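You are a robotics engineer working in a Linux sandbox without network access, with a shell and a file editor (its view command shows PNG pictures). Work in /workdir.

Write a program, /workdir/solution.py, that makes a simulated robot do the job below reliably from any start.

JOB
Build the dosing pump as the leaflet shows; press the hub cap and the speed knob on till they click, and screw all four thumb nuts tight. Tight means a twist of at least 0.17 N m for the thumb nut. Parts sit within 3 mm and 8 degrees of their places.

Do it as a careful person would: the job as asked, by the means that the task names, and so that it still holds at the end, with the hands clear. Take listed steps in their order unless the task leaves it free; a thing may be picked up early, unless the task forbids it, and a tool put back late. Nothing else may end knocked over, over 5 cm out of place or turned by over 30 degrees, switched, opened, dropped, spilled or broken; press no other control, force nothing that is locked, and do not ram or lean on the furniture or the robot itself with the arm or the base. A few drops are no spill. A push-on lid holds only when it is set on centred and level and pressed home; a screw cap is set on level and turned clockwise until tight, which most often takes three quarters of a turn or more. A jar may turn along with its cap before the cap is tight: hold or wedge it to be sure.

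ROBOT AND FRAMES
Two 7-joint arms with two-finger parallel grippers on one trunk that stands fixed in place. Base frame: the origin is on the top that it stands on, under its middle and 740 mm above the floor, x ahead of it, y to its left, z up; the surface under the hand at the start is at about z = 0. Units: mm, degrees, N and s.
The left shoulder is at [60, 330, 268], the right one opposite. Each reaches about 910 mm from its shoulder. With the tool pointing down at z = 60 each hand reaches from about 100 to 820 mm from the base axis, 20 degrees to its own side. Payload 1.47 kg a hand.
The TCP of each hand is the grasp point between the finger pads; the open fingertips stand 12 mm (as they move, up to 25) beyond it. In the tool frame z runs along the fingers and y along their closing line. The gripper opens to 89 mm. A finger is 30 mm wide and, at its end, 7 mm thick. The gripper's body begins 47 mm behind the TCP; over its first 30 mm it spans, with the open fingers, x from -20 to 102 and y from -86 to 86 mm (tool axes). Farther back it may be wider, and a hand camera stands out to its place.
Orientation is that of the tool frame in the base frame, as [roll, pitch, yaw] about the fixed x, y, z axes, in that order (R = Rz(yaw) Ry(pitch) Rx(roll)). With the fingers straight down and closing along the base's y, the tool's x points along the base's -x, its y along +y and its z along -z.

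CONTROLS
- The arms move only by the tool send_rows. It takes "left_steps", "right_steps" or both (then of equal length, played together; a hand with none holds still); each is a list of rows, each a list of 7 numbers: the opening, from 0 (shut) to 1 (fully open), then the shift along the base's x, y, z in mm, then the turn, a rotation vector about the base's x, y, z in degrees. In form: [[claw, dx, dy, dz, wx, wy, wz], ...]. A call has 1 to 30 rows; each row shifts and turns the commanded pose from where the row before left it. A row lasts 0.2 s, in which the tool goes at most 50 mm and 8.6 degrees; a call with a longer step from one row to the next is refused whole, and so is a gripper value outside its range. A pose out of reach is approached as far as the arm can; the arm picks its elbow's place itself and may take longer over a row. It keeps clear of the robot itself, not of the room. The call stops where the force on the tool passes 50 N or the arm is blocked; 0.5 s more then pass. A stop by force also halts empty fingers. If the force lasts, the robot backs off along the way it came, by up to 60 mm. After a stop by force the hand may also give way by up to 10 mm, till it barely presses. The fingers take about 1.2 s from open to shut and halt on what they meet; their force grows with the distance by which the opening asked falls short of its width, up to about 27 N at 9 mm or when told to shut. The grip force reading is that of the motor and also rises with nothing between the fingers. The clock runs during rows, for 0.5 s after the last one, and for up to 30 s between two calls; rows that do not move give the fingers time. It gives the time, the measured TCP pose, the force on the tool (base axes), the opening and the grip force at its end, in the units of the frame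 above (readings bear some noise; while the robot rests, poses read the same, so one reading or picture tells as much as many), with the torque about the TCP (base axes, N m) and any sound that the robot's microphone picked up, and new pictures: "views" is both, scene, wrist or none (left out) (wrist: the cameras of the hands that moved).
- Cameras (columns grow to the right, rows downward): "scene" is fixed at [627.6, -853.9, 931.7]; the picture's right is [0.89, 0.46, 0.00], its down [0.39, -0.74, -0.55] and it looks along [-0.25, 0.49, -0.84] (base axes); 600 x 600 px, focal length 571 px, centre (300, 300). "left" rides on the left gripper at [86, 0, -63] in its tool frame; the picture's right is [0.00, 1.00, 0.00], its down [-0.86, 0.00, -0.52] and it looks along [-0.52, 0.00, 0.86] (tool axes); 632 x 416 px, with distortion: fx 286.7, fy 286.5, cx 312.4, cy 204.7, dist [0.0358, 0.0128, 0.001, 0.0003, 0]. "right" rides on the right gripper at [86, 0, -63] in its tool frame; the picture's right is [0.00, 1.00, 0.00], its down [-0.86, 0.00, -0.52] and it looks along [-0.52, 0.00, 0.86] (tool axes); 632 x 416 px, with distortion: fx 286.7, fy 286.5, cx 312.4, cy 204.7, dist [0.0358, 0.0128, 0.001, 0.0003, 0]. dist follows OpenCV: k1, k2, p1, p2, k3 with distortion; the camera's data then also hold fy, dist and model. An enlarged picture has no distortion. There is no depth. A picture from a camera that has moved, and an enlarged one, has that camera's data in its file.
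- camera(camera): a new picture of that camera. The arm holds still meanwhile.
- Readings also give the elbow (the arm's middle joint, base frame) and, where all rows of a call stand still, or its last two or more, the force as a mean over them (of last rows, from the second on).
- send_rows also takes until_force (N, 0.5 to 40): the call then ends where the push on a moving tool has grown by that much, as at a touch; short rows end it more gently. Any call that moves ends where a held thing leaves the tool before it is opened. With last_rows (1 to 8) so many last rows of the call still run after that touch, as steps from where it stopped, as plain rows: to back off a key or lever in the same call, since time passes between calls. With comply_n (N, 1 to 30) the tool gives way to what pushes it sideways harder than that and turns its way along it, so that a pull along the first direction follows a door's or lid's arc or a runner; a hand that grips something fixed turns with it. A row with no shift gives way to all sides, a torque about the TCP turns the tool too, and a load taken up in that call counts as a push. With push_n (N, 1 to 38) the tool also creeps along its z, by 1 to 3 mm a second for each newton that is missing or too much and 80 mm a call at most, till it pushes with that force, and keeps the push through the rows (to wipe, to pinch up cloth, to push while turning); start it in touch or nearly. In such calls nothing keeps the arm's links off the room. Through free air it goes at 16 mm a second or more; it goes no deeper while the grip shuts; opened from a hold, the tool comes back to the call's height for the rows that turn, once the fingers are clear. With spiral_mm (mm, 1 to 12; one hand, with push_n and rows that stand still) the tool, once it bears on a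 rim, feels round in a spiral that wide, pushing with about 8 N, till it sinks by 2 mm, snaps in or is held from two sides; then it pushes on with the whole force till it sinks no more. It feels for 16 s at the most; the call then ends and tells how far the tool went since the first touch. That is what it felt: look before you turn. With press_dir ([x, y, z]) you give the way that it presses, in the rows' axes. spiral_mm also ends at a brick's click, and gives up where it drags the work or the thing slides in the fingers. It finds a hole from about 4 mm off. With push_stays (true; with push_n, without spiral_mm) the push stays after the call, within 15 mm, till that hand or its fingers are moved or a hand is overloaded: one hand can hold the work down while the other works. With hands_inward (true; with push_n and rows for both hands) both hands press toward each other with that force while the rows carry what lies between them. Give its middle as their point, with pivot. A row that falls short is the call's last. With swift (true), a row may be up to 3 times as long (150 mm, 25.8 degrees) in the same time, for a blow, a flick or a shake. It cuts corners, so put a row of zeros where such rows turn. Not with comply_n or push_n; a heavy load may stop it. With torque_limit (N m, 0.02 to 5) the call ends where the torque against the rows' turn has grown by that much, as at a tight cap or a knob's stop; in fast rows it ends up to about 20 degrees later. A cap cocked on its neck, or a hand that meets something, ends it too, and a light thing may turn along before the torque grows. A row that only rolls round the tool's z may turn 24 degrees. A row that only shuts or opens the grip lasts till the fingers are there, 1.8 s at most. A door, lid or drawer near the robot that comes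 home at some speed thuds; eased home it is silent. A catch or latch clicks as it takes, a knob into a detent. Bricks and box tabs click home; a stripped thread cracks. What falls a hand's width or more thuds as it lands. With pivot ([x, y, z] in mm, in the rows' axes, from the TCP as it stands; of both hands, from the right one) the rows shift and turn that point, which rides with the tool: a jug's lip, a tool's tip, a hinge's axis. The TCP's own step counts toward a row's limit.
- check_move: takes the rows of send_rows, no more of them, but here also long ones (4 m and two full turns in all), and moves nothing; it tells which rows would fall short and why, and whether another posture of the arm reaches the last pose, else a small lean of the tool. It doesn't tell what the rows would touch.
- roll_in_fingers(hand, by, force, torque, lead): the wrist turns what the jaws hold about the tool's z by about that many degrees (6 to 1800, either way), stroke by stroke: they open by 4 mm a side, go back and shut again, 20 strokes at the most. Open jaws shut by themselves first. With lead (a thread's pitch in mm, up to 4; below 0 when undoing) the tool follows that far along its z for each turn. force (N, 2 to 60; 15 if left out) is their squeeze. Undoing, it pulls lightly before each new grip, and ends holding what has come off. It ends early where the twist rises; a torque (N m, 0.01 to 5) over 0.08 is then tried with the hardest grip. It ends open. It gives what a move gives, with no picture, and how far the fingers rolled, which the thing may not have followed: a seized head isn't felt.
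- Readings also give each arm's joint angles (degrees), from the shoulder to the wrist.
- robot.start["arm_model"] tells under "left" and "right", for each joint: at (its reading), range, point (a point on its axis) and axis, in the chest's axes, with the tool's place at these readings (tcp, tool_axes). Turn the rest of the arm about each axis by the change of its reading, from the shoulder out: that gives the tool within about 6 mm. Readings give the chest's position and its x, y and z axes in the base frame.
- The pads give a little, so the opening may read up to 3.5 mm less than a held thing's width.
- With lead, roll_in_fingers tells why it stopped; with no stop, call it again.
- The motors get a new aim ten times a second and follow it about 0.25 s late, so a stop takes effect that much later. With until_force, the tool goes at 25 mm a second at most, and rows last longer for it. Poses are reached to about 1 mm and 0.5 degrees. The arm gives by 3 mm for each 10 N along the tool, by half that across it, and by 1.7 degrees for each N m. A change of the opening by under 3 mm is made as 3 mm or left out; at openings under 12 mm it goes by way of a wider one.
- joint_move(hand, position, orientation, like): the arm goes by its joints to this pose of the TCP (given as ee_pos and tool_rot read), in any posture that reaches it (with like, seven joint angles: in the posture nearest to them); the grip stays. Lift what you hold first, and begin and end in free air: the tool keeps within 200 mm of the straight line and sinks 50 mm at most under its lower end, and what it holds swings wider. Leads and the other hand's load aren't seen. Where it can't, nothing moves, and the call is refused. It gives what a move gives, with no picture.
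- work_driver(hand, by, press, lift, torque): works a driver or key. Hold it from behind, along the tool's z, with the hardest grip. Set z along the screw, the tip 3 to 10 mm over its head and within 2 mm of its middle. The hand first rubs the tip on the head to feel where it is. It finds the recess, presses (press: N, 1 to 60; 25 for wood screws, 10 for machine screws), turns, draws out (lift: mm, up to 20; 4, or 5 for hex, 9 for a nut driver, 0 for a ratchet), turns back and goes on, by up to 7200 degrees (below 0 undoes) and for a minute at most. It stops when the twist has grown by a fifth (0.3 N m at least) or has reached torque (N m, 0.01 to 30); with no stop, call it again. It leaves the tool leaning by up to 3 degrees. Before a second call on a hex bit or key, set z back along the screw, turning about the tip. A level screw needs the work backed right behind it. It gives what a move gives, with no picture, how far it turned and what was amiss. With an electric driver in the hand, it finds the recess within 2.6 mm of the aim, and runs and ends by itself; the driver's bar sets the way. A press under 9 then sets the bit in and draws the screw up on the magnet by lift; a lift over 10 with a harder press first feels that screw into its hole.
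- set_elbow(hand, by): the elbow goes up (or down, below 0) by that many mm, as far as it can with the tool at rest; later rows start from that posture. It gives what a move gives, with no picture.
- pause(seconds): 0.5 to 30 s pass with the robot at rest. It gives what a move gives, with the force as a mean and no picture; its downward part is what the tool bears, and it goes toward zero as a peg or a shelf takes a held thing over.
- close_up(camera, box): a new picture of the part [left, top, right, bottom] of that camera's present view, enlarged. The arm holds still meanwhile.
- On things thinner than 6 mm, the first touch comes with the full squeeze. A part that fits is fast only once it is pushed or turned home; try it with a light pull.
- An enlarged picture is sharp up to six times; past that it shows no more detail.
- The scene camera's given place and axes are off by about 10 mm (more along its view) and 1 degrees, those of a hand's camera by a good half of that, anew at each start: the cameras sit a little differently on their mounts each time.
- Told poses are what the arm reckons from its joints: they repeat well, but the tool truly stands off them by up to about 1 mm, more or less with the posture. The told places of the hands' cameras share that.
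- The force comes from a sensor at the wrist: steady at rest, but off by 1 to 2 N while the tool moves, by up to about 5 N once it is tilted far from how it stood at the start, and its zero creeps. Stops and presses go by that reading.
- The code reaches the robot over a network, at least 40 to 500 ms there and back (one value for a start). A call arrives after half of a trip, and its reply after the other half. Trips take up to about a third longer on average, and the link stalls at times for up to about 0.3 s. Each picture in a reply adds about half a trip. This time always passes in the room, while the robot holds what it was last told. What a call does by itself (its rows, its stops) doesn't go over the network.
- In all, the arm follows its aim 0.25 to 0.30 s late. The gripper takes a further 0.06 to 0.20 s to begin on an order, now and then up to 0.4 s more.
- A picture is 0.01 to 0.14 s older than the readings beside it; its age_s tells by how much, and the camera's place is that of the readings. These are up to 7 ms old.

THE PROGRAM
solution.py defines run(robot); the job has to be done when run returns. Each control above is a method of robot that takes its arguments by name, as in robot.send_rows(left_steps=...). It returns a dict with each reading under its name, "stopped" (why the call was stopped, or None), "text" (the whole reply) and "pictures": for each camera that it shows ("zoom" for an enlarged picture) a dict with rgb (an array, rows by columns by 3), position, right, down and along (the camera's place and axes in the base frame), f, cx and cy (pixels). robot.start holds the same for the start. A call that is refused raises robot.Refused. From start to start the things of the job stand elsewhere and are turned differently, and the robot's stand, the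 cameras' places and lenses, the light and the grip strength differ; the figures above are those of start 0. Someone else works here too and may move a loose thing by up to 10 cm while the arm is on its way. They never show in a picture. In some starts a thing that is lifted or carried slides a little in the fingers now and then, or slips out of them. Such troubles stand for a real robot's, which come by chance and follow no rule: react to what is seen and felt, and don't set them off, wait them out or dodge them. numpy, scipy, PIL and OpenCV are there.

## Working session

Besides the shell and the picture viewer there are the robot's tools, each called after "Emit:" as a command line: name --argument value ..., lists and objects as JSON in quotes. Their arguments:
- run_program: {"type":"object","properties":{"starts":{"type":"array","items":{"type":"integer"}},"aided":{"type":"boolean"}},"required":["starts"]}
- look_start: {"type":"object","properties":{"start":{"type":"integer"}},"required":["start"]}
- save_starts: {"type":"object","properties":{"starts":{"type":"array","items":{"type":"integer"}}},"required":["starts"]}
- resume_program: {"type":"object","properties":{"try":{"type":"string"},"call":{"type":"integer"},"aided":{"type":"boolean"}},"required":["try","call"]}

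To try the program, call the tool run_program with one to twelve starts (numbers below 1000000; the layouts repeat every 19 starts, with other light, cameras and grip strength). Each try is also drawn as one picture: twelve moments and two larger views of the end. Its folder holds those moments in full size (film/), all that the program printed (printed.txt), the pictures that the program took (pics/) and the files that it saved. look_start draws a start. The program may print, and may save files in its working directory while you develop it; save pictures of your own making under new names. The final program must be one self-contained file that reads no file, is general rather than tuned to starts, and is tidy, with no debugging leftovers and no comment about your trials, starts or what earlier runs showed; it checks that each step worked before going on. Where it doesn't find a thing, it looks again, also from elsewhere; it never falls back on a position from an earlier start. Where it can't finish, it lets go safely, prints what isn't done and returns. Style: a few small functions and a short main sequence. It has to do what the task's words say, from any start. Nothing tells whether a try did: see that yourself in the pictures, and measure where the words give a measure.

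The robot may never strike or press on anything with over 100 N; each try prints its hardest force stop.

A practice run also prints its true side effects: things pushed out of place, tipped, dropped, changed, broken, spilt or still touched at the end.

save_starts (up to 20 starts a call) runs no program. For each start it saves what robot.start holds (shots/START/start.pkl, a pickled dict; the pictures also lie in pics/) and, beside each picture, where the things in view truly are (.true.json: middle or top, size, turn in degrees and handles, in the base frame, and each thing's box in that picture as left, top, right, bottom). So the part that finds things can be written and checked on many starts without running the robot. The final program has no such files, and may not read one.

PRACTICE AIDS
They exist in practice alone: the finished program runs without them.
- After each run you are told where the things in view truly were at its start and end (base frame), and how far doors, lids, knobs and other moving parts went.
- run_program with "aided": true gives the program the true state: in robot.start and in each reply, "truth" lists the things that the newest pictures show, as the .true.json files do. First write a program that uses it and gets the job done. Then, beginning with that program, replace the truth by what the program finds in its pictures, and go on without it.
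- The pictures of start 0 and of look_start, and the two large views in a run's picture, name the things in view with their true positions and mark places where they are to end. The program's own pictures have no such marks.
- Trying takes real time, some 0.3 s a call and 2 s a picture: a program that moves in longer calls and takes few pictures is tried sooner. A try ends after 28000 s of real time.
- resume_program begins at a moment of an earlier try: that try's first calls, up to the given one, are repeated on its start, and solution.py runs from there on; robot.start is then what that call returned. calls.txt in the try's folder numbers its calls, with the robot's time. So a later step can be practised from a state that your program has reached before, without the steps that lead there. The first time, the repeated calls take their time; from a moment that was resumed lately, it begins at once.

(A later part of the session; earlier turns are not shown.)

View /tmp/m.jpg

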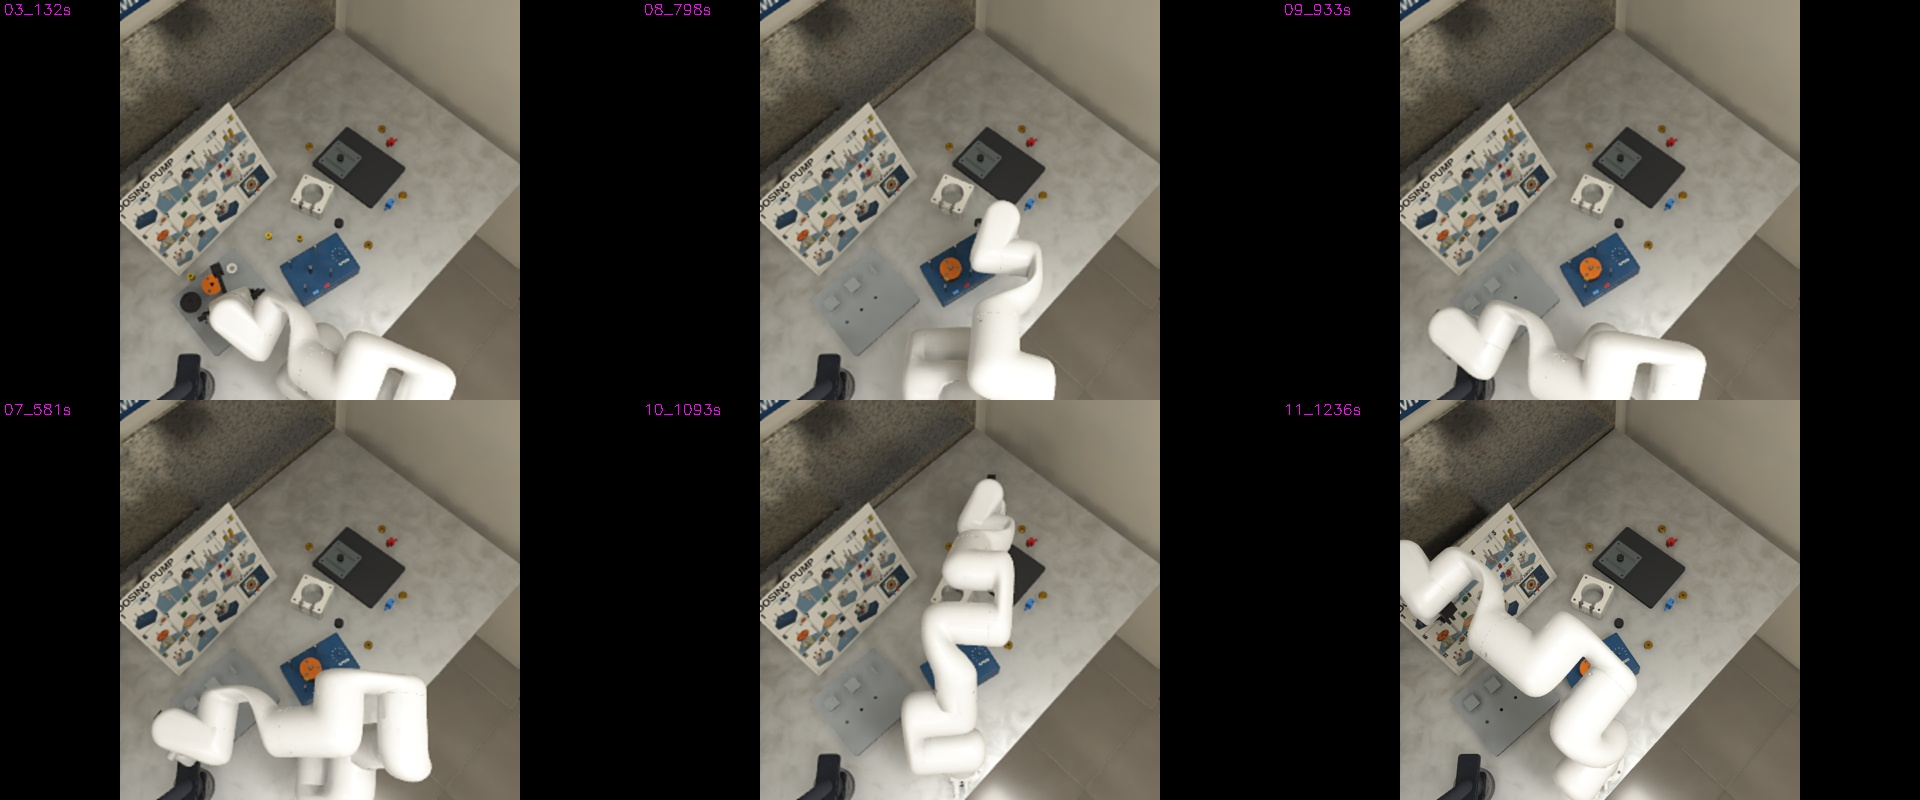

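```bash
cd /workdir && cmp solution.py w/pump_059.py && echo same && wc -l solution.py && ls | tail -30 && ls runs 2>/dev/null | tail -15
```

```text
same
1711 solution.py
pics
runs
shots
solution.py
src
start0
w
058_start275
058_start282
058_start284
059_start285
059_start286
059_start287
059_start289
059_start290
059_start292
059_start295
059_start296
059_start297
059_start298
059_start299
059_start300
```

```bash
cd /workdir && cat src/h_find.py
```

```text
# ---------------------------------------------------------------- taking stock

OVERVIEW = [(-22, 640, 380, 180, 25), (-5, 640, 380, 180, 25), (-20, 430, 430, 180, 25), (10, 400, 430, 180, 20),
            (45, 380, 400, 180, 20), (70, 400, 380, 180, 20), (80, 250, 380, 165, 10)]
SLIDE, TUMBLE = [2, 2, 0, 0, 0, 3], [2, 2, 2, 8, 8, 8]  # leeways of things that rest on a known level, or lean


def overview(bench, veer=0):
    """Pictures of the whole table; the camera's places are given by their bearing, radius and height."""
    hand, bench.views = bench.hand, []
    for bearing, radius, z, roll, tilt in OVERVIEW:
        pose = tool_pose(BASE + polar(radius, bearing, z), bearing + roll + veer, tilt)
        with suppress(OutOfReach):
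            bench.travel([pose @ frame(-hand.camera[:3, 3])])
            bench.views.append(hand.look())


def white_balance(views):
    grid = level_grid(OVERVIEW_MIDDLE, OVERVIEW_HALF, 20)
    grey = np.median(np.vstack([view.sample(grid, 2)[on_table(grid) & view.inside(grid)] for view in views]), axis=0)
    return grey.mean() / grey


def fit_mount(views, fits):
    """The camera's offset on the hand and the motor's pose that agree best with the landmarks in all views."""
    marks = LANDMARKS.points[::len(LANDMARKS.points) // 30]
    seen = [unit(apply(inv(view.pose) @ fit.pose, marks)) for view, fit in zip(views, fits)]

    def poses(guess):
        return frame(guess[:3], guess[3:6]), at(*guess[6:8], yaw=guess[8])

    def misfit(guess):
        mount, motor = poses(guess)
        errors = [(unit(apply(inv(told_pose(view.picture) @ mount) @ motor, marks)) - rays) * 250 * fit.share
                  for view, rays, fit in zip(views, seen, fits)]
        return np.r_[np.ravel(errors), guess[:6] * (.1, .1, .1, 1, 1, 1)]

    best = max(fits, key=lambda fit: fit.share).pose
    return poses(least_squares(misfit, [0] * 6 + [*best[:2, 3], heading(best[:, 0])], loss='soft_l1', f_scale=.3).x)


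def calibrate(bench):
    """Finds how the camera sits on the hand, and where the motor stands, from several sides of the motor."""
    motor, views = bench.pump[None], []
    for roll, tilt in ((90, 0), (120, 40), (180, -20), (240, 20), (300, 0)):
        bench.face(apply(motor.pose, LANDMARKS.middle), 170, roll, tilt)
        views.append(bench.look(LANDMARKS, motor.pose, 25, motor))
    ways = (motor.pose, motor.pose @ at(2 * MOTOR.middle[0], yaw=180))
    for reach, heights in ((25, range(-20, 21, 4)), (8, (-3, 0, 3)), (3, (0,))):
        guesses = [raised(way, height) for way in ways for height in heights]
        fits = [locate(LANDMARKS, guesses, view, reach, [2, 2, 3, .7, .7, 1]) for view in views]
        mount, pose = fit_mount(views, fits)
        views, ways = [view.remounted(mount) for view in views], [pose]
    if np.median([fit.share for fit in fits]) < .55:
        raise Trouble('the motor was not recognised')
    bench.hand.mount, motor.pose = mount, pose
    bench.views = [view.remounted(mount) for view in bench.views]


def survey(bench, veer):
    """Finds the leaflet, the motor and the two boards on which parts are laid out."""
    bench.room, bench.boards, bench.loose, bench.pump = bench.room[:3], [], [], {}
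    overview(bench, veer)
    bench.balance = white_balance(bench.views)
    bench.room.append(Thing(LEAFLET, find_leaflet(bench.views)))
    bench.pump[None] = Thing(MOTOR, find_large(MOTOR, DECK, 0, bench.views, bench.screens()))
    calibrate(bench)
    bench.room[-1].pose = find_leaflet(bench.views)
    find(bench, TRACK_HOUSING)
    for board in (TRAY, MAT):
        bench.boards.append(Thing(board, find_large(board, BOARD, 0, bench.views, bench.screens(), 180)))
    tray = bench.boards[0]
    if tray.pose[:, 1] @ TABLE[:, 1] < 0:
        tray.pose = tray.pose @ at(yaw=180)
    bench.room.append(Thing(STANDS, tray.pose))


def spots(bench, kind):
    """Places where the latest wide pictures suggest that a thing of this kind has its foot."""
    views, known = bench.views, bench.screens(*bench.boards)
    if kind.face:
        for foot in (kind.stand, 0, BOARD):
            yield find_large(kind.shape, kind.face, foot, views, known, 360 // len(kind.turns))[:3, 3]
        return
    motor, places = bench.pump[None], [apply(bench.boards[0].pose, (x, y, kind.stand)) for x, y in kind.tray_places]
    yield from (place for place in places if any(view.inside(place) for view in views))
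    for foot, known in ((0, known), (DECK, [*bench.screens(motor), (LANDMARKS, motor.pose)])):
        found = painted_spots(views, known, foot + 12, kind.paint, bench.balance) if kind.paint != () else []
        for spot in found + outlined_spots(views, known, foot + 10):
            if abs(bench.ground(spot) - foot) < 20:
                yield np.append(spot[:2], bench.ground(spot))


def has_paint(bench, view, kind, pose):
    """Whether the view shows the kind's colour where it would be at this pose."""
    if kind.face or kind.paint is None:
        return True
    body = view.uncovered([(kind.shape, pose)], 0) < view.uncovered([], 0)
    if not body.any():
        return False
    colours = (view.picture['rgb'][body] * bench.balance)[None]
    return painted(colours, kind.paint).mean() > .4 if kind.paint else painted(colours, (-181, 181)).mean() < .3


def recognise(bench, view, kind, spot):
    """The best fit of this kind near the spot, in any way in which it can rest or lean there."""
    shape, tilt = kind.shape, 10 if kind.face else 22
    levels = {round(bench.ground(spot + polar(.8 * shape.radius, angle)), 1) for angle in range(0, 360, 90)}
    if kind.stand and max(levels) > 1:
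        levels.add(kind.stand)
    feet = [np.append(spot[:2], level) for level in levels]
    resting = [[shape.rested(attitude, foot) for attitude in kind.attitudes()] for foot in feet]
    best = max((locate(shape, guesses, view, 22, SLIDE) for guesses in resting), key=lambda fit: fit.merit)
    for foot, guesses in zip(feet, resting):
        if best.spread < .6:
            leaning = [shape.rested(nudged(pose, turn=polar(tilt, angle)), foot)
                       for pose in search(shape, guesses, view, 22)[:14] for angle in range(0, 360, 45)]
            other = locate(shape, leaning, view, 22, TUMBLE, 16)
            best = other if other.merit > 1.05 * best.merit and shape.foot(other.pose) > foot[2] - 2 else best
    if kind is TRACK_HOUSING:  # only the slots tell its sides apart
        sides = [refine(shape, best.pose @ at(yaw=yaw), [view], SLIDE) for yaw in range(0, 360, 90)]
        best = max(sides, key=lambda fit: fit.share * fit.length)
    return best


def note(bench, kind, pose):
    """Adds a loose thing to those that are known."""
    if kind.two_way and lean(pose) > 90:
        pose = pose @ frame(2 * kind.shape.middle * Z, 180 * X)
    bench.loose.append(Thing(kind.shape, pose, kind))
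    return bench.loose[-1]


def examine(bench, kind, spot):
    """Looks closely at a spot, in doubt from two sides; notes and gives a thing of this kind or of a like one."""
    middle, radius, views, guesses = spot + kind.shape.middle[2] * Z, kind.shape.radius, [], []
    rivals = [other for other in KINDS if other is kind or kind.paint and other.paint == kind.paint]
    for roll, tilt in ((180, 0), (110, 20)):
        bench.face(middle, 100 + radius, roll, tilt)
        views.append(bench.hand.look(middle, radius + 22, bench.screens(*bench.boards)))
        guesses += [(recognise(bench, views[-1], rival, spot).pose, rival) for rival in rivals]
        fits = [(refine(rival.shape, pose, views, SLIDE if abs(pose[2, :3]).max() > .99999 else TUMBLE), rival)
                for pose, rival in guesses]
        fit, kind = max(fits, key=lambda pair: pair[0].merit)
        if fit.spread < .38 and not kind.paint or not has_paint(bench, views[0], kind, fit.pose):
            return None
        plain = any(view.shows(apply(fit.pose, np.vstack(kind.shape.skins))).mean() > .4 for view in views)
        if plain and fit.spread > .6:
            break
    return note(bench, kind, fit.pose) if plain and fit.spread > .44 else None


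def leads(bench, kind, near):
    """Spots worth a close look: around a place if one is given, then on the whole table from new sides."""
    if near is not None:
        yield np.append(near[:2], bench.ground(near))
        bench.views = []
        for roll in (150, 210):
            with suppress(OutOfReach):
                bench.face(np.append(near[:2], bench.ground(near)), 240, roll, 20)
                bench.views.append(bench.hand.look())
    for veer in (15, -15, None):
        if bench.views:
            yield from spots(bench, kind)
        if veer:
            overview(bench, veer)


def find(bench, kind, near=None):
    """Finds one more loose thing of a kind."""
    for spot in leads(bench, kind, near):
        if all(norm((thing.middle - spot)[:2]) > 20 for thing in bench.loose):
            with suppress(OutOfReach):
                thing = examine(bench, kind, spot)
                if thing and thing.kind is kind:
                    return
    raise Lost(f'the {kind.name} was not found')


def find_parts(bench):
    """Notes where all loose parts lie; one that doesn't show is looked for again when its turn comes."""
    for kind in KINDS:
        with suppress(Lost):
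            while bench.lacks(kind):
                find(bench, kind)


def take_stock(bench):
    bench.hand.lift(max(380 - bench.hand.pose[2, 3], 0))
    for veer in (0, 15, -15):
        try:
            survey(bench, veer)
            return find_parts(bench)
        except Trouble as trouble:
            print(f'Looking again, since {trouble}.')
            bench.hand.unwind()
    raise Trouble('the table could not be made out')
```

```bash
cd /workdir && cat src/i_handle.py src/j_build.py
```

```text
# ---------------------------------------------------------------- picking up and putting down

APPROACH = 60
TILTS = (-33, -22, -12, 0, 12, 25, 38, 57, 68)
STATIONS = [apply(TABLE, (along, back, 0)) for along in range(600, 841, 40) for back in range(-160, 161, 40)]


def trouble_of(obstacles, pose, width, least=.5):
    """How awkward and how tight a pose of the hand is."""
    gap = clearance(obstacles, pose, hand_boxes(width))
    return strain(pose) + (6 / (gap + 1 - least) if gap > least else np.inf)


def doubt(bench, pose):
    """The extra cost of a pose that is like those at which a grip came to nothing."""
    return sum(5 * np.exp(-(norm(move_between(pose, miss) * (2, 2, 2, 1, 1, 1)) / 50) ** 2) for miss in bench.misses)


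def first_in_reach(bench, plans):
    """Of (cost, tool poses, plan) entries, the cheapest plan to whose poses there is a way, or None."""
    known = {}
    for _, poses, plan in cheapest((cost + doubt(bench, poses[0]), poses, plan) for cost, poses, plan in plans):
        for pose in poses:
            key = pose.tobytes()
            if key not in known and len(known) < 60:
                known[key] = bench.route(backed(pose, APPROACH), pose)
            if not known.get(key):
                break
        else:
            return plan
    return None


def direct_plan(bench, thing, seat):
    """How to take a fairly upright thing straight to its seat: a grip, and its turns at both ends. Or None."""
    obstacles, plans = bench.obstacles(thing), []
    for grip in thing.kind.grips if lean(thing.pose) < 25 else ():
        ends = []
        for place, least in ((thing.pose, .5), (raised(seat, 1.5), -1)):
            poses = [(place @ at(yaw=turn) @ grip.pose, turn) for turn in thing.kind.turns]
            judged = [(trouble_of(obstacles, pose, grip.width, least), pose, turn) for pose, turn in poses]
            ends.append(cheapest(judged)[:6])
        for (pick_cost, pick, spin), (put_cost, put, turn) in itertools.product(*ends):
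            plans.append((grip.cost + pick_cost + put_cost, (pick, put), (grip, spin, turn)))
    return first_in_reach(bench, plans)


def closing_yaws(thing):
    """The yaws of the tool at which the fingers meet two opposite sides of a thing, or nearly; with their costs."""
    if thing.kind.round and abs(thing.pose[2, 2]) > .95:
        return [(yaw, 0) for yaw in ROUND]
    along = thing.pose[:, 2] if thing.kind.round else min(thing.pose[:3, :3].T, key=lambda axis: abs(axis[2]))
    return [(heading(along) + yaw + skew, abs(skew) / 2) for yaw in range(0, 360, 90) for skew in (0, -20, 20)]


def squared(thing, yaw):
    """The pose of a thing once the closing fingers have turned it flat against their pads."""
    closing = thing.pose[:3, :3].T @ polar(1, yaw + 90)
    sides = [X, Y, Z] if not thing.kind.round else [unit(closing * (1, 1, 0)), Z]
    side = max(sides, key=lambda axis: abs(axis @ closing))
    turn = np.degrees(np.arcsin(np.cross(side * np.sign(side @ closing), closing)))
    return thing.pose @ frame(thing.shape.middle, turn) @ frame(-thing.shape.middle)


def loose_grips(thing, yaw, tilt, tipping):
    """Firm grips at this yaw and tilt whose fingertips stay off the table, also once the hand has tipped further."""
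    gripped = squared(thing, yaw)
    corners = apply(at(yaw=-yaw) @ thing.pose, thing.shape.corners)
    points = apply(at(yaw=-yaw) @ gripped, thing.shape.points)
    middle, width, reach = ball(corners)[0], np.ptp(corners[:, 1]), finger_reach(np.ptp(points[:, 1]))
    contacts = [points[abs(points[:, 1] - side) < .7] for side in (points[:, 1].min(), points[:, 1].max())]
    for sideways in range(-14, 15, 2) if width < 70 else ():
        tips, room = tool_pose(middle, 0, tilt) @ at(x=sideways), []
        for turned, margin in ((frame(), min(1.5, np.ptp(corners[:, 2]) / 8)), (frame(turn=tipping * Y), 0)):
            lowest = apply(turned @ tips, [(-15, 0, 0), (15, 0, 0)])[:, 2].min()
            room.append((lowest - apply(turned, corners)[:, 2].min() - margin) / -(turned @ tips)[2, 2])
        under = [apply(inv(tips), side) for side in contacts]
        for depth in min(*room, 8) - np.arange(0, 7, 2):
            bites = [np.sort(np.minimum(15 - abs(side[:, 0]), depth - side[:, 2])) for side in under]
            bite = min(side[int(.85 * len(side))] for side in bites)
            if bite > min(2, width / 10):
                pose = at(yaw=yaw) @ tips @ at(z=depth - reach)
                cost = 30 / (bite + 1.5) + abs(sideways) * .05 + abs(tilt) * .01
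                yield Grip(inv(thing.pose) @ pose, width, cost, tipping, inv(pose) @ gripped)


def tippings(thing, yaw):
    """The tilts about the fingers' closing line that may bring a thing toward upright, with their costs."""
    across, aside, up = at(yaw=-yaw)[:3, :3] @ thing.pose[:3, 2]
    needed = -np.degrees(np.arctan2(across, up))
    if lean(thing.pose) < 8:
        return [(0, 0)]
    if lean(thing.pose) > 150:
        return [(0, 12), (-90, 0), (90, 3)]
    return [(0, 12)] + [(np.clip(needed, -90, 90), 0 if needed > 0 else 3)] * int(abs(aside) < .3)


def righting_plan(bench, thing):
    """A grip in which a thing can be moved to a free place and, if it can be, tipped toward upright. Or None."""
    obstacles, best = bench.obstacles(thing), {}
    obstacles = obstacles[norm((obstacles - thing.middle)[:, :2], axis=1) < 400]
    for yaw, skew_cost in closing_yaws(thing):
        for (tipping, tipping_cost), tilt in itertools.product(tippings(thing, yaw), TILTS):
            for grip in loose_grips(thing, yaw, tilt, tipping) if -34 < tilt + tipping < 69 else ():
                pick, cost = thing.pose @ grip.pose, skew_cost + tipping_cost + grip.cost
                sort = yaw, tilt, min(from_foot(pick), CLOSE) // 3
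                least = best.get(sort, [40])[0]
                if cost + strain(pick) < least and (cost := cost + trouble_of(obstacles, pick, grip.width)) < least:
                    best[sort] = cost, [pick], grip
    return first_in_reach(bench, best.values())


def close_in(bench, thing, grip):
    """Brings the open fingers before a loose thing and looks at it once more; gives its pose."""
    ready = backed(thing.pose @ grip.pose, APPROACH)
    hidden = bench.sight(ready, thing.middle, thing) < .6
    bench.hand.grip(grip.width + 2 * GAP)
    if hidden:
        bench.face(thing.middle, 100 + thing.shape.radius)
    else:
        bench.travel([ready])
    fit = locate(thing.shape, [thing.pose], bench.look(thing.shape, thing.pose, 10, thing), 6, SLIDE)
    if hidden:
        bench.travel([ready])
    bench.loose.remove(thing)
    bench.last_seen = thing.middle
    if fit.spread < .38:
        raise Trouble(f'the {thing.kind.name} is not where it was')
    return fit.pose


def take(bench, thing, grip):
    """Grips a loose thing and lifts it."""
    hand = bench.hand
    bench.misses.append(thing.pose @ grip.pose)
    goal = close_in(bench, thing, grip) @ grip.pose
    hand.follow([backed(goal, APPROACH)])
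    if hand.feel(goal, 5, 6) > 2.5:
        raise Trouble(f'something is in the way of the {thing.kind.name}')
    hand.grip(0)
    if not .65 * grip.width < hand.width < grip.width + 3:
        raise Trouble(f'the {thing.kind.name} was not gripped')
    bench.misses.pop()
    hold = inv(grip.pose) if grip.hold is None else grip.hold
    bench.held, bench.hold = thing, frame((inv(hand.pose) @ goal)[:3, 3] * (1, 0, 1)) @ hold
    bench.rest = at() if grip.hold is None else hand.pose @ frame(turn=grip.tipping * Y) @ hold
    hand.lift(APPROACH)


def see_hold(bench):
    """Measures how the held thing sits in the fingers, where it may have slid or swung; tells if it was seen."""
    hand, thing = bench.hand, bench.held
    view = bench.look(thing.shape, hand.pose @ bench.hold, 12, thing)
    leeway = np.diag([1.5, .7, .7, 1, 2, 2]) @ np.kron(np.eye(2), hand.pose[:3, :3].T)
    fit = refine(thing.shape, hand.pose @ bench.hold, [view], leeway)
    if fit.share < .6:
        pads = at(z=finger_reach(hand.width) - 6)
        spins = (0,) if thing.kind.turns is ROUND else (-8, 0, 8)
        slips = itertools.product(range(-6, 7, 3), range(-3, 10, 3), range(-16, 17, 8), spins)
        guesses = [hand.pose @ pads @ frame((x, 0, z), (0, swung, spun)) @ inv(pads) @ bench.hold
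                   for x, z, swung, spun in slips]
        slipped = max((refine(thing.shape, guess, [view], leeway) for guess in guesses), key=lambda fit: fit.merit)
        fit = slipped if slipped.share > fit.share + .08 else fit
    if fit.share > .4:
        bench.hold = inv(hand.pose) @ fit.pose
    return fit.share > .4


def let_go(bench):
    """Opens the fingers a little and lifts them clear."""
    hand = bench.hand
    bench.last_seen = apply(hand.pose @ bench.hold, bench.held.shape.middle)
    bench.held = None
    hand.grip(hand.width + 2 * GAP)
    hand.lift(APPROACH)


def put_down(bench):
    """Sets the held thing on a free part of the table."""
    hand, shape, obstacles, plans = bench.hand, bench.held.shape, bench.obstacles(), []
    rooms = [(min(norm((obstacles - place)[:, :2], axis=1).min() - shape.radius, 75), place) for place in STATIONS]
    for room, place in sorted(rooms, key=lambda entry: -entry[0])[:16]:
        for roll in range(105, 256, 15):
            yaw = heading(place - BASE) + roll + 90 - heading((bench.rest @ inv(bench.hold))[:, 1])
            rest = shape.rested(at(yaw=yaw) @ bench.rest, place)
            pose = rest @ inv(bench.hold)
            cost = trouble_of(obstacles, raised(pose, 3), hand.width) + abs(norm(place - BASE) - 480) / 60 - room / 10
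            plans.append((cost, [pose], (pose, rest)))
    pose, rest = first_in_reach(bench, plans) or (None, None)
    if pose is None:
        raise OutOfReach('there is no free place')
    bench.travel([raised(pose, APPROACH), backed(pose, APPROACH)])
    see_hold(bench)
    if clearance(obstacles, raised(rest @ inv(bench.hold), 3), hand_boxes(hand.width)) > 0:
        pose = rest @ inv(bench.hold)
    pose = raised(pose, -shape.foot(pose @ bench.hold))
    hand.follow([raised(pose, 14)], 25)
    hand.sink(pose[2, 3] - 3, 1.5, 3)
    let_go(bench)


def rearrange(bench, things):
    """Moves one of these tipped or hemmed-in things to a free place, or else a neighbour that is in the way."""
    gaps = {other: min(norm(other.middle - thing.middle) for thing in things) - other.shape.radius
            for other in bench.loose}
    near = [other for other in bench.loose if gaps[other] < 70]
    for thing in sorted(near, key=lambda other: (other not in things, gaps[other])):
        grip = righting_plan(bench, thing)
        if grip:
            take(bench, thing, grip)
            put_down(bench)
            return find(bench, thing.kind, bench.last_seen)
    raise OutOfReach(f'the {things[0].kind.name} cannot be gripped where it lies')


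def fetch(bench, kind, seat):
    """Gets a part into the fingers in a grip that suits its seat; gives its turn on the seat."""
    for _ in range(8):
        while bench.lacks(kind):
            find(bench, kind, bench.last_seen)
        bench.hand.grip(kind.grips[0].width + 2 * GAP)
        things = [thing for thing in bench.loose if thing.kind is kind]
        for thing in things:
            plan = direct_plan(bench, thing, seat)
            if plan:
                grip, spin, turn = plan
                thing.pose = thing.pose @ at(yaw=spin)
                take(bench, thing, grip)
                return turn
        rearrange(bench, things)
    raise Trouble(f'the {kind.name} could not be stood upright')


def free_hand(bench):
    """Lifts the fingers clear, and sets down what they still hold."""
    hand = bench.hand
    hand.stay(2)
    if bench.held and hand.width < 3:
        bench.held, bench.last_seen = None, hand.pose[:3, 3]
    if not bench.held and hand.claw == 0:
        hand.grip(hand.width + 2 * GAP)
    with suppress(Trouble):
        hand.lift(np.clip(230 - hand.pose[2, 3], 0, APPROACH + 25))
    with suppress(OutOfReach):
        if bench.held:
            put_down(bench)
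    hand.unwind()
    if bench.held:
        put_down(bench)


# ---------------------------------------------------------------- building the pump

ATTEMPTS = 10


@dataclass(eq=False)
class Step:
    kind: Kind
    guide: Shape  # what the part goes onto or into
    seat: np.ndarray  # where the part ends
    entry: float  # how far above its seat it meets the guide
    on: 'Step' = None  # the step whose part carries the guide and the seat; None for the motor
    fasten: object = None
    proud: float = 0  # how far above its seat it rests until it is fastened


def find_pump(bench):
    """Looks at the whole motor from farther off, and comes back if it still stands where it was."""
    motor, start = bench.pump[None], bench.hand.aim
    bench.face(motor.middle, 260)
    guesses = [motor.pose @ at(yaw=yaw) for yaw in range(-30, 31, 2)]
    fit = locate(MOTOR, guesses, bench.hand.look(), 110, SLIDE)
    if fit.spread < .3:
        raise Trouble('the pump is not to be seen')
    if norm(move_between(motor.pose, fit.pose)) > 3:
        bench.shift_pump(fit.pose)
        raise Trouble('the pump has been moved')
    bench.travel([start])


def follow_pump(bench, shape, thing):
    """Measures from above where a piece of the pump stands, and gives its pose."""
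    motor = bench.pump[None]
    marks = refine(LANDMARKS, motor.pose, [bench.look(LANDMARKS, motor.pose, 10, motor)], [2, 2, .7, 0, 0, 1])
    if marks.spread > .5:
        bench.shift_pump(marks.pose)
    piece = refine(shape, thing.pose, [bench.look(shape, thing.pose, 8, thing)], [1, 1, .2, 0, 0, 1])
    if max(marks.spread, piece.spread) > .4:
        return piece.pose
    find_pump(bench)
    return thing.pose


def aim(bench, step, turn):
    """Holds the part over its seat and measures both; gives the tool's pose for the seated part."""
    seat = bench.seat(step) @ at(yaw=turn)
    bench.travel([raised(seat, max(step.entry + 45, STUD_TOP + 10 - seat[2, 3])) @ inv(bench.hold)])
    base = follow_pump(bench, step.guide, bench.pump[step.on])
    seen = see_hold(bench)
    goal = base @ step.seat @ at(yaw=turn) @ inv(bench.hold)
    if not seen or clearance(bench.obstacles(), raised(goal, 2.5), hand_boxes(bench.hand.width)) < -2:
        raise Trouble(f'the {step.kind.name} has shifted in the fingers')
    return goal


def insert(bench, step, turn):
    """Lowers the held part along its guide, feeling for the way in if it lands on a chamfer or a rim."""
    hand = bench.hand
    for attempt in range(3):
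        goal = aim(bench, step, turn)
        entry, bottom = goal[2, 3] + step.entry, goal[2, 3] + step.proud
        hand.follow([raised(goal, step.entry + 4)], 15)
        if hand.sink(entry - 4, 1, 6) < 1.5:
            hand.sink(bottom - 3, 2, 6)
        if not hand.ease_in(bottom + 2, 5) and attempt and hand.pose[2, 3] > entry - 1:
            hand.stay(3, push_n=8, spiral_mm=2.5)
        if hand.pose[2, 3] < entry - 1 and hand.ease_in(bottom + 2, 8):
            return
        hand.lift(entry + 20 - hand.pose[2, 3])
    raise Trouble(f'the {step.kind.name} does not go in')


def check_seat(bench, step, seat):
    """Looks whether the part sits at this pose, from other sides if need be, and notes it; tells whether it does."""
    shape, bench.views = step.kind.shape, []
    for roll in (120, 240, None):
        bench.views.append(bench.look(shape, seat, 14, bench.pump.get(step)))
        fit = refine(shape, seat, bench.views[-1:], [.7, .7, 1.5, 1, 1, 2], 2.5)
        if fit.share > .45 and norm((fit.pose - seat)[:3, 3]) < 2.8 and norm(turn_between(seat, fit.pose)) < 7:
            bench.pump[step] = Thing(shape, fit.pose, step.kind)
            return True
        if roll:
            with suppress(OutOfReach):
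                bench.face(apply(seat, shape.middle), 60 + shape.radius, roll)
    return False


def note_if_stuck(bench, step, seat):
    """Notes a part as loose if the latest pictures show it caught or cocked over its seat."""
    shape, leans = step.kind.shape, [0 * Z] + [polar(tilt, angle) for tilt in (8, 18) for angle in range(0, 360, 45)]
    guesses = [nudged(seat, height * Z, turn) for height in np.arange(0, step.entry + 5, 4) for turn in leans]
    poses = search(shape, guesses, bench.views[-1], 10)[:20]
    fit = max((refine(shape, pose, bench.views, TUMBLE) for pose in poses), key=lambda fit: fit.merit)
    if fit.spread > .44:
        note(bench, step.kind, fit.pose)


def fell_into_place(bench, step):
    """Looks for a part that left the fingers over its seat; tells whether it sits there."""
    seat = raised(bench.seat(step), step.proud)
    if not bench.lacks(step.kind) or bench.last_seen is None or norm((bench.last_seen - seat[:3, 3])[:2]) > 50:
        return False
    bench.face(apply(seat, step.kind.shape.middle), 60 + step.kind.shape.radius)
    if check_seat(bench, step, seat):
        return True
    note_if_stuck(bench, step, seat)
    return False


def place(bench, step):
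    if not fell_into_place(bench, step):
        insert(bench, step, fetch(bench, step.kind, raised(bench.seat(step), step.proud)))
        let_go(bench)
        if not check_seat(bench, step, raised(bench.seat(step), step.proud)):
            raise Trouble(f'the {step.kind.name} is not in its place')


def hover(bench, thing, height, width):
    """Brings the fingers over a mounted part; gives the pose with their tips this high above its foot."""
    obstacles = bench.obstacles(thing)
    bench.hand.grip(width and width + 2 * GAP)
    poses = [tool_pose(thing.pose[:3, 3] + (height + finger_reach(width)) * Z, yaw) for yaw in ROUND]
    pose = first_in_reach(bench, [(trouble_of(obstacles, pose, width), [pose], pose) for pose in poses])
    if pose is None:
        raise OutOfReach(f'the {thing.kind.name} is out of reach')
    bench.travel([raised(pose, 30)])
    follow_pump(bench, thing.shape, thing)
    return nudged(pose, (thing.pose - pose)[:3, 3] * (1, 1, 0))


def press(bench, step):
    """Presses a part home with the shut fingertips, harder each time, until it clicks; firmly if it already has."""
    hand, thing, earlier = bench.hand, bench.pump[step], bench.hand.clicks
    top = hover(bench, thing, thing.shape.corners[:, 2].max(), 0)
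    hand.follow([raised(top, 4)], 15)
    for force in (14, 21, 28, 35):
        hand.sink(top[2, 3] - 20, 1, force)
        if hand.clicks > earlier or earlier and force >= 28:
            return hand.lift(APPROACH)
    raise Trouble(f'the {step.kind.name} does not click')


def screw(bench, step):
    """Runs a thumb nut down its stud until the wrist feels it tight."""
    hand, nut = bench.hand, bench.pump[step]
    pose, left = hover(bench, nut, 6, NUT_WIDTH), (nut.pose - bench.seat(step))[2, 3]
    if hand.feel(pose, 5, 6) > 2.5:
        raise Trouble('something is in the way of the thumb nut')
    turns, tight = hand.roll(left / PITCH + 3, TIGHT)
    if not (turns or tight):
        tight = hand.wind(NUT_WIDTH, pose[2, 3] - left, TIGHT)
    nut.pose = raised(nut.pose, -min(turns * PITCH, left))
    if hand.width < NUT_WIDTH + GAP:
        hand.grip(NUT_WIDTH + 2 * GAP)
    hand.lift(APPROACH)
    seated = check_seat(bench, step, raised(nut.pose, (bench.seat(step) - nut.pose)[2, 3]))
    hand.unwind()
    if not (tight and seated):
        raise Trouble('the thumb nut is not tight yet')


def persist(task, bench, step):
    """Does a task; after a mishap it frees the hand and starts the task over, now and then with a new look round."""
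    for attempt in range(1, ATTEMPTS + 1):
        try:
            if attempt > 1:
                free_hand(bench)
            if attempt % 4 == 0:
                bench.loose = []
                overview(bench)
                find_parts(bench)
            return task(bench, step)
        except (Trouble, ValueError) as trouble:
            if attempt == ATTEMPTS or isinstance(trouble, Lost):
                raise
            print(f'Trying again, since {trouble}.')


def leaflet_steps():
    drive = Step(DRIVE_DISC, SHAFT, at(z=DECK + 4), 46)
    pins = [Step(ROLLER_PIN, DRIVE, at(x, y, 3), 6, drive) for x, y in PIN_PLACES]
    housing = Step(TRACK_HOUSING, LANDMARKS, at(z=DECK), 76)
    crosswise = STUDS[::2] + STUDS[1::2]
    return [Step(THRUST_WASHER, SHAFT, at(z=DECK), 50), drive, *pins,
            *(Step(YELLOW_ROLLER, PIN, at(z=6), 30, pin) for pin in pins),
            Step(KEEPER_DISC, SHAFT, at(z=95), 17),
            Step(HUB_CAP, SHAFT, at(z=103), 9, fasten=press, proud=1),
            housing,
            Step(INLET, HOUSING, at(-SLOT_X, -57, 26), 30, housing),
            Step(OUTLET, HOUSING, at(SLOT_X, -57, 26), 30, housing),
            Step(PUMP_COVER, LANDMARKS, at(z=118), 20),
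            *(Step(THUMB_NUT, Shape([stud(x, y)]), at(x, y, 123), 15, fasten=screw, proud=6.3) for x, y in crosswise),
            Step(SPEED_KNOB, DIAL, at(DIAL_X, 0, 63), 13, fasten=press, proud=1)]


STEPS = leaflet_steps()


def mount(bench, step):
    bench.last_seen, bench.hand.clicks = None, 0
    persist(place, bench, step)
    if step.fasten:
        persist(step.fasten, bench, step)


def give_up(bench):
    """Empties the hand, at a free place if there is a way to one, or else gently on what is below it."""
    with suppress(Trouble):
        free_hand(bench)
    bench.hand.unwind()
    if bench.held and on_table(bench.hand.pose[:3, 3]) and not steep(bench.hand.pose):
        with suppress(Trouble):
            bench.hand.sink(0, 4, 4)
            let_go(bench)


def run(robot):
    bench, remaining = Bench(robot), list(STEPS)
    try:
        park_left_arm(robot)
        take_stock(bench)
        while remaining:
            mount(bench, remaining[0])
            remaining.pop(0)
        print('The pump is built.')
    except (Trouble, ValueError) as trouble:
        print(f'Stopped, since {trouble}. Not done:', ', '.join(step.kind.name for step in remaining))
        give_up(bench)
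    bench.hand.unwind()
```

```bash
cd /workdir && sed -n 315,345p runs/059_start285/calls.txt | cut -c1-260; cat runs/059_start285/printed.txt; ls runs/059_start285
```

```text
315 520.0 s send_rows
316 521.4 s send_rows
317 522.8 s send_rows
318 522.9 s close_up
319 524.6 s send_rows
320 527.0 s check_move
321 528.0 s send_rows
322 528.2 s check_move
323 530.5 s send_rows
324 530.6 s close_up
325 531.7 s send_rows
326 534.9 s send_rows
327 536.6 s send_rows
328 537.6 s send_rows
329 539.1 s send_rows
330 541.7 s send_rows
331 544.5 s send_rows
332 547.5 s send_rows
333 549.5 s joint_move
334 549.9 s check_move
335 553.5 s send_rows
336 553.6 s close_up
337 556.6 s check_move
338 559.6 s send_rows
339 559.7 s camera
340 560.1 s check_move
341 562.9 s send_rows
342 563.0 s camera
343 564.8 s check_move
344 567.1 s send_rows
345 567.2 s close_up
Trying again, since the hub cap was not gripped.
Stopped, since the hub cap was not found. Not done: hub cap, track housing, inlet fitting, outlet fitting, cover, thumb nut, thumb nut, thumb nut, thumb nut, speed knob
calls.txt
film
film.png
pics
printed.txt
solution.py
```

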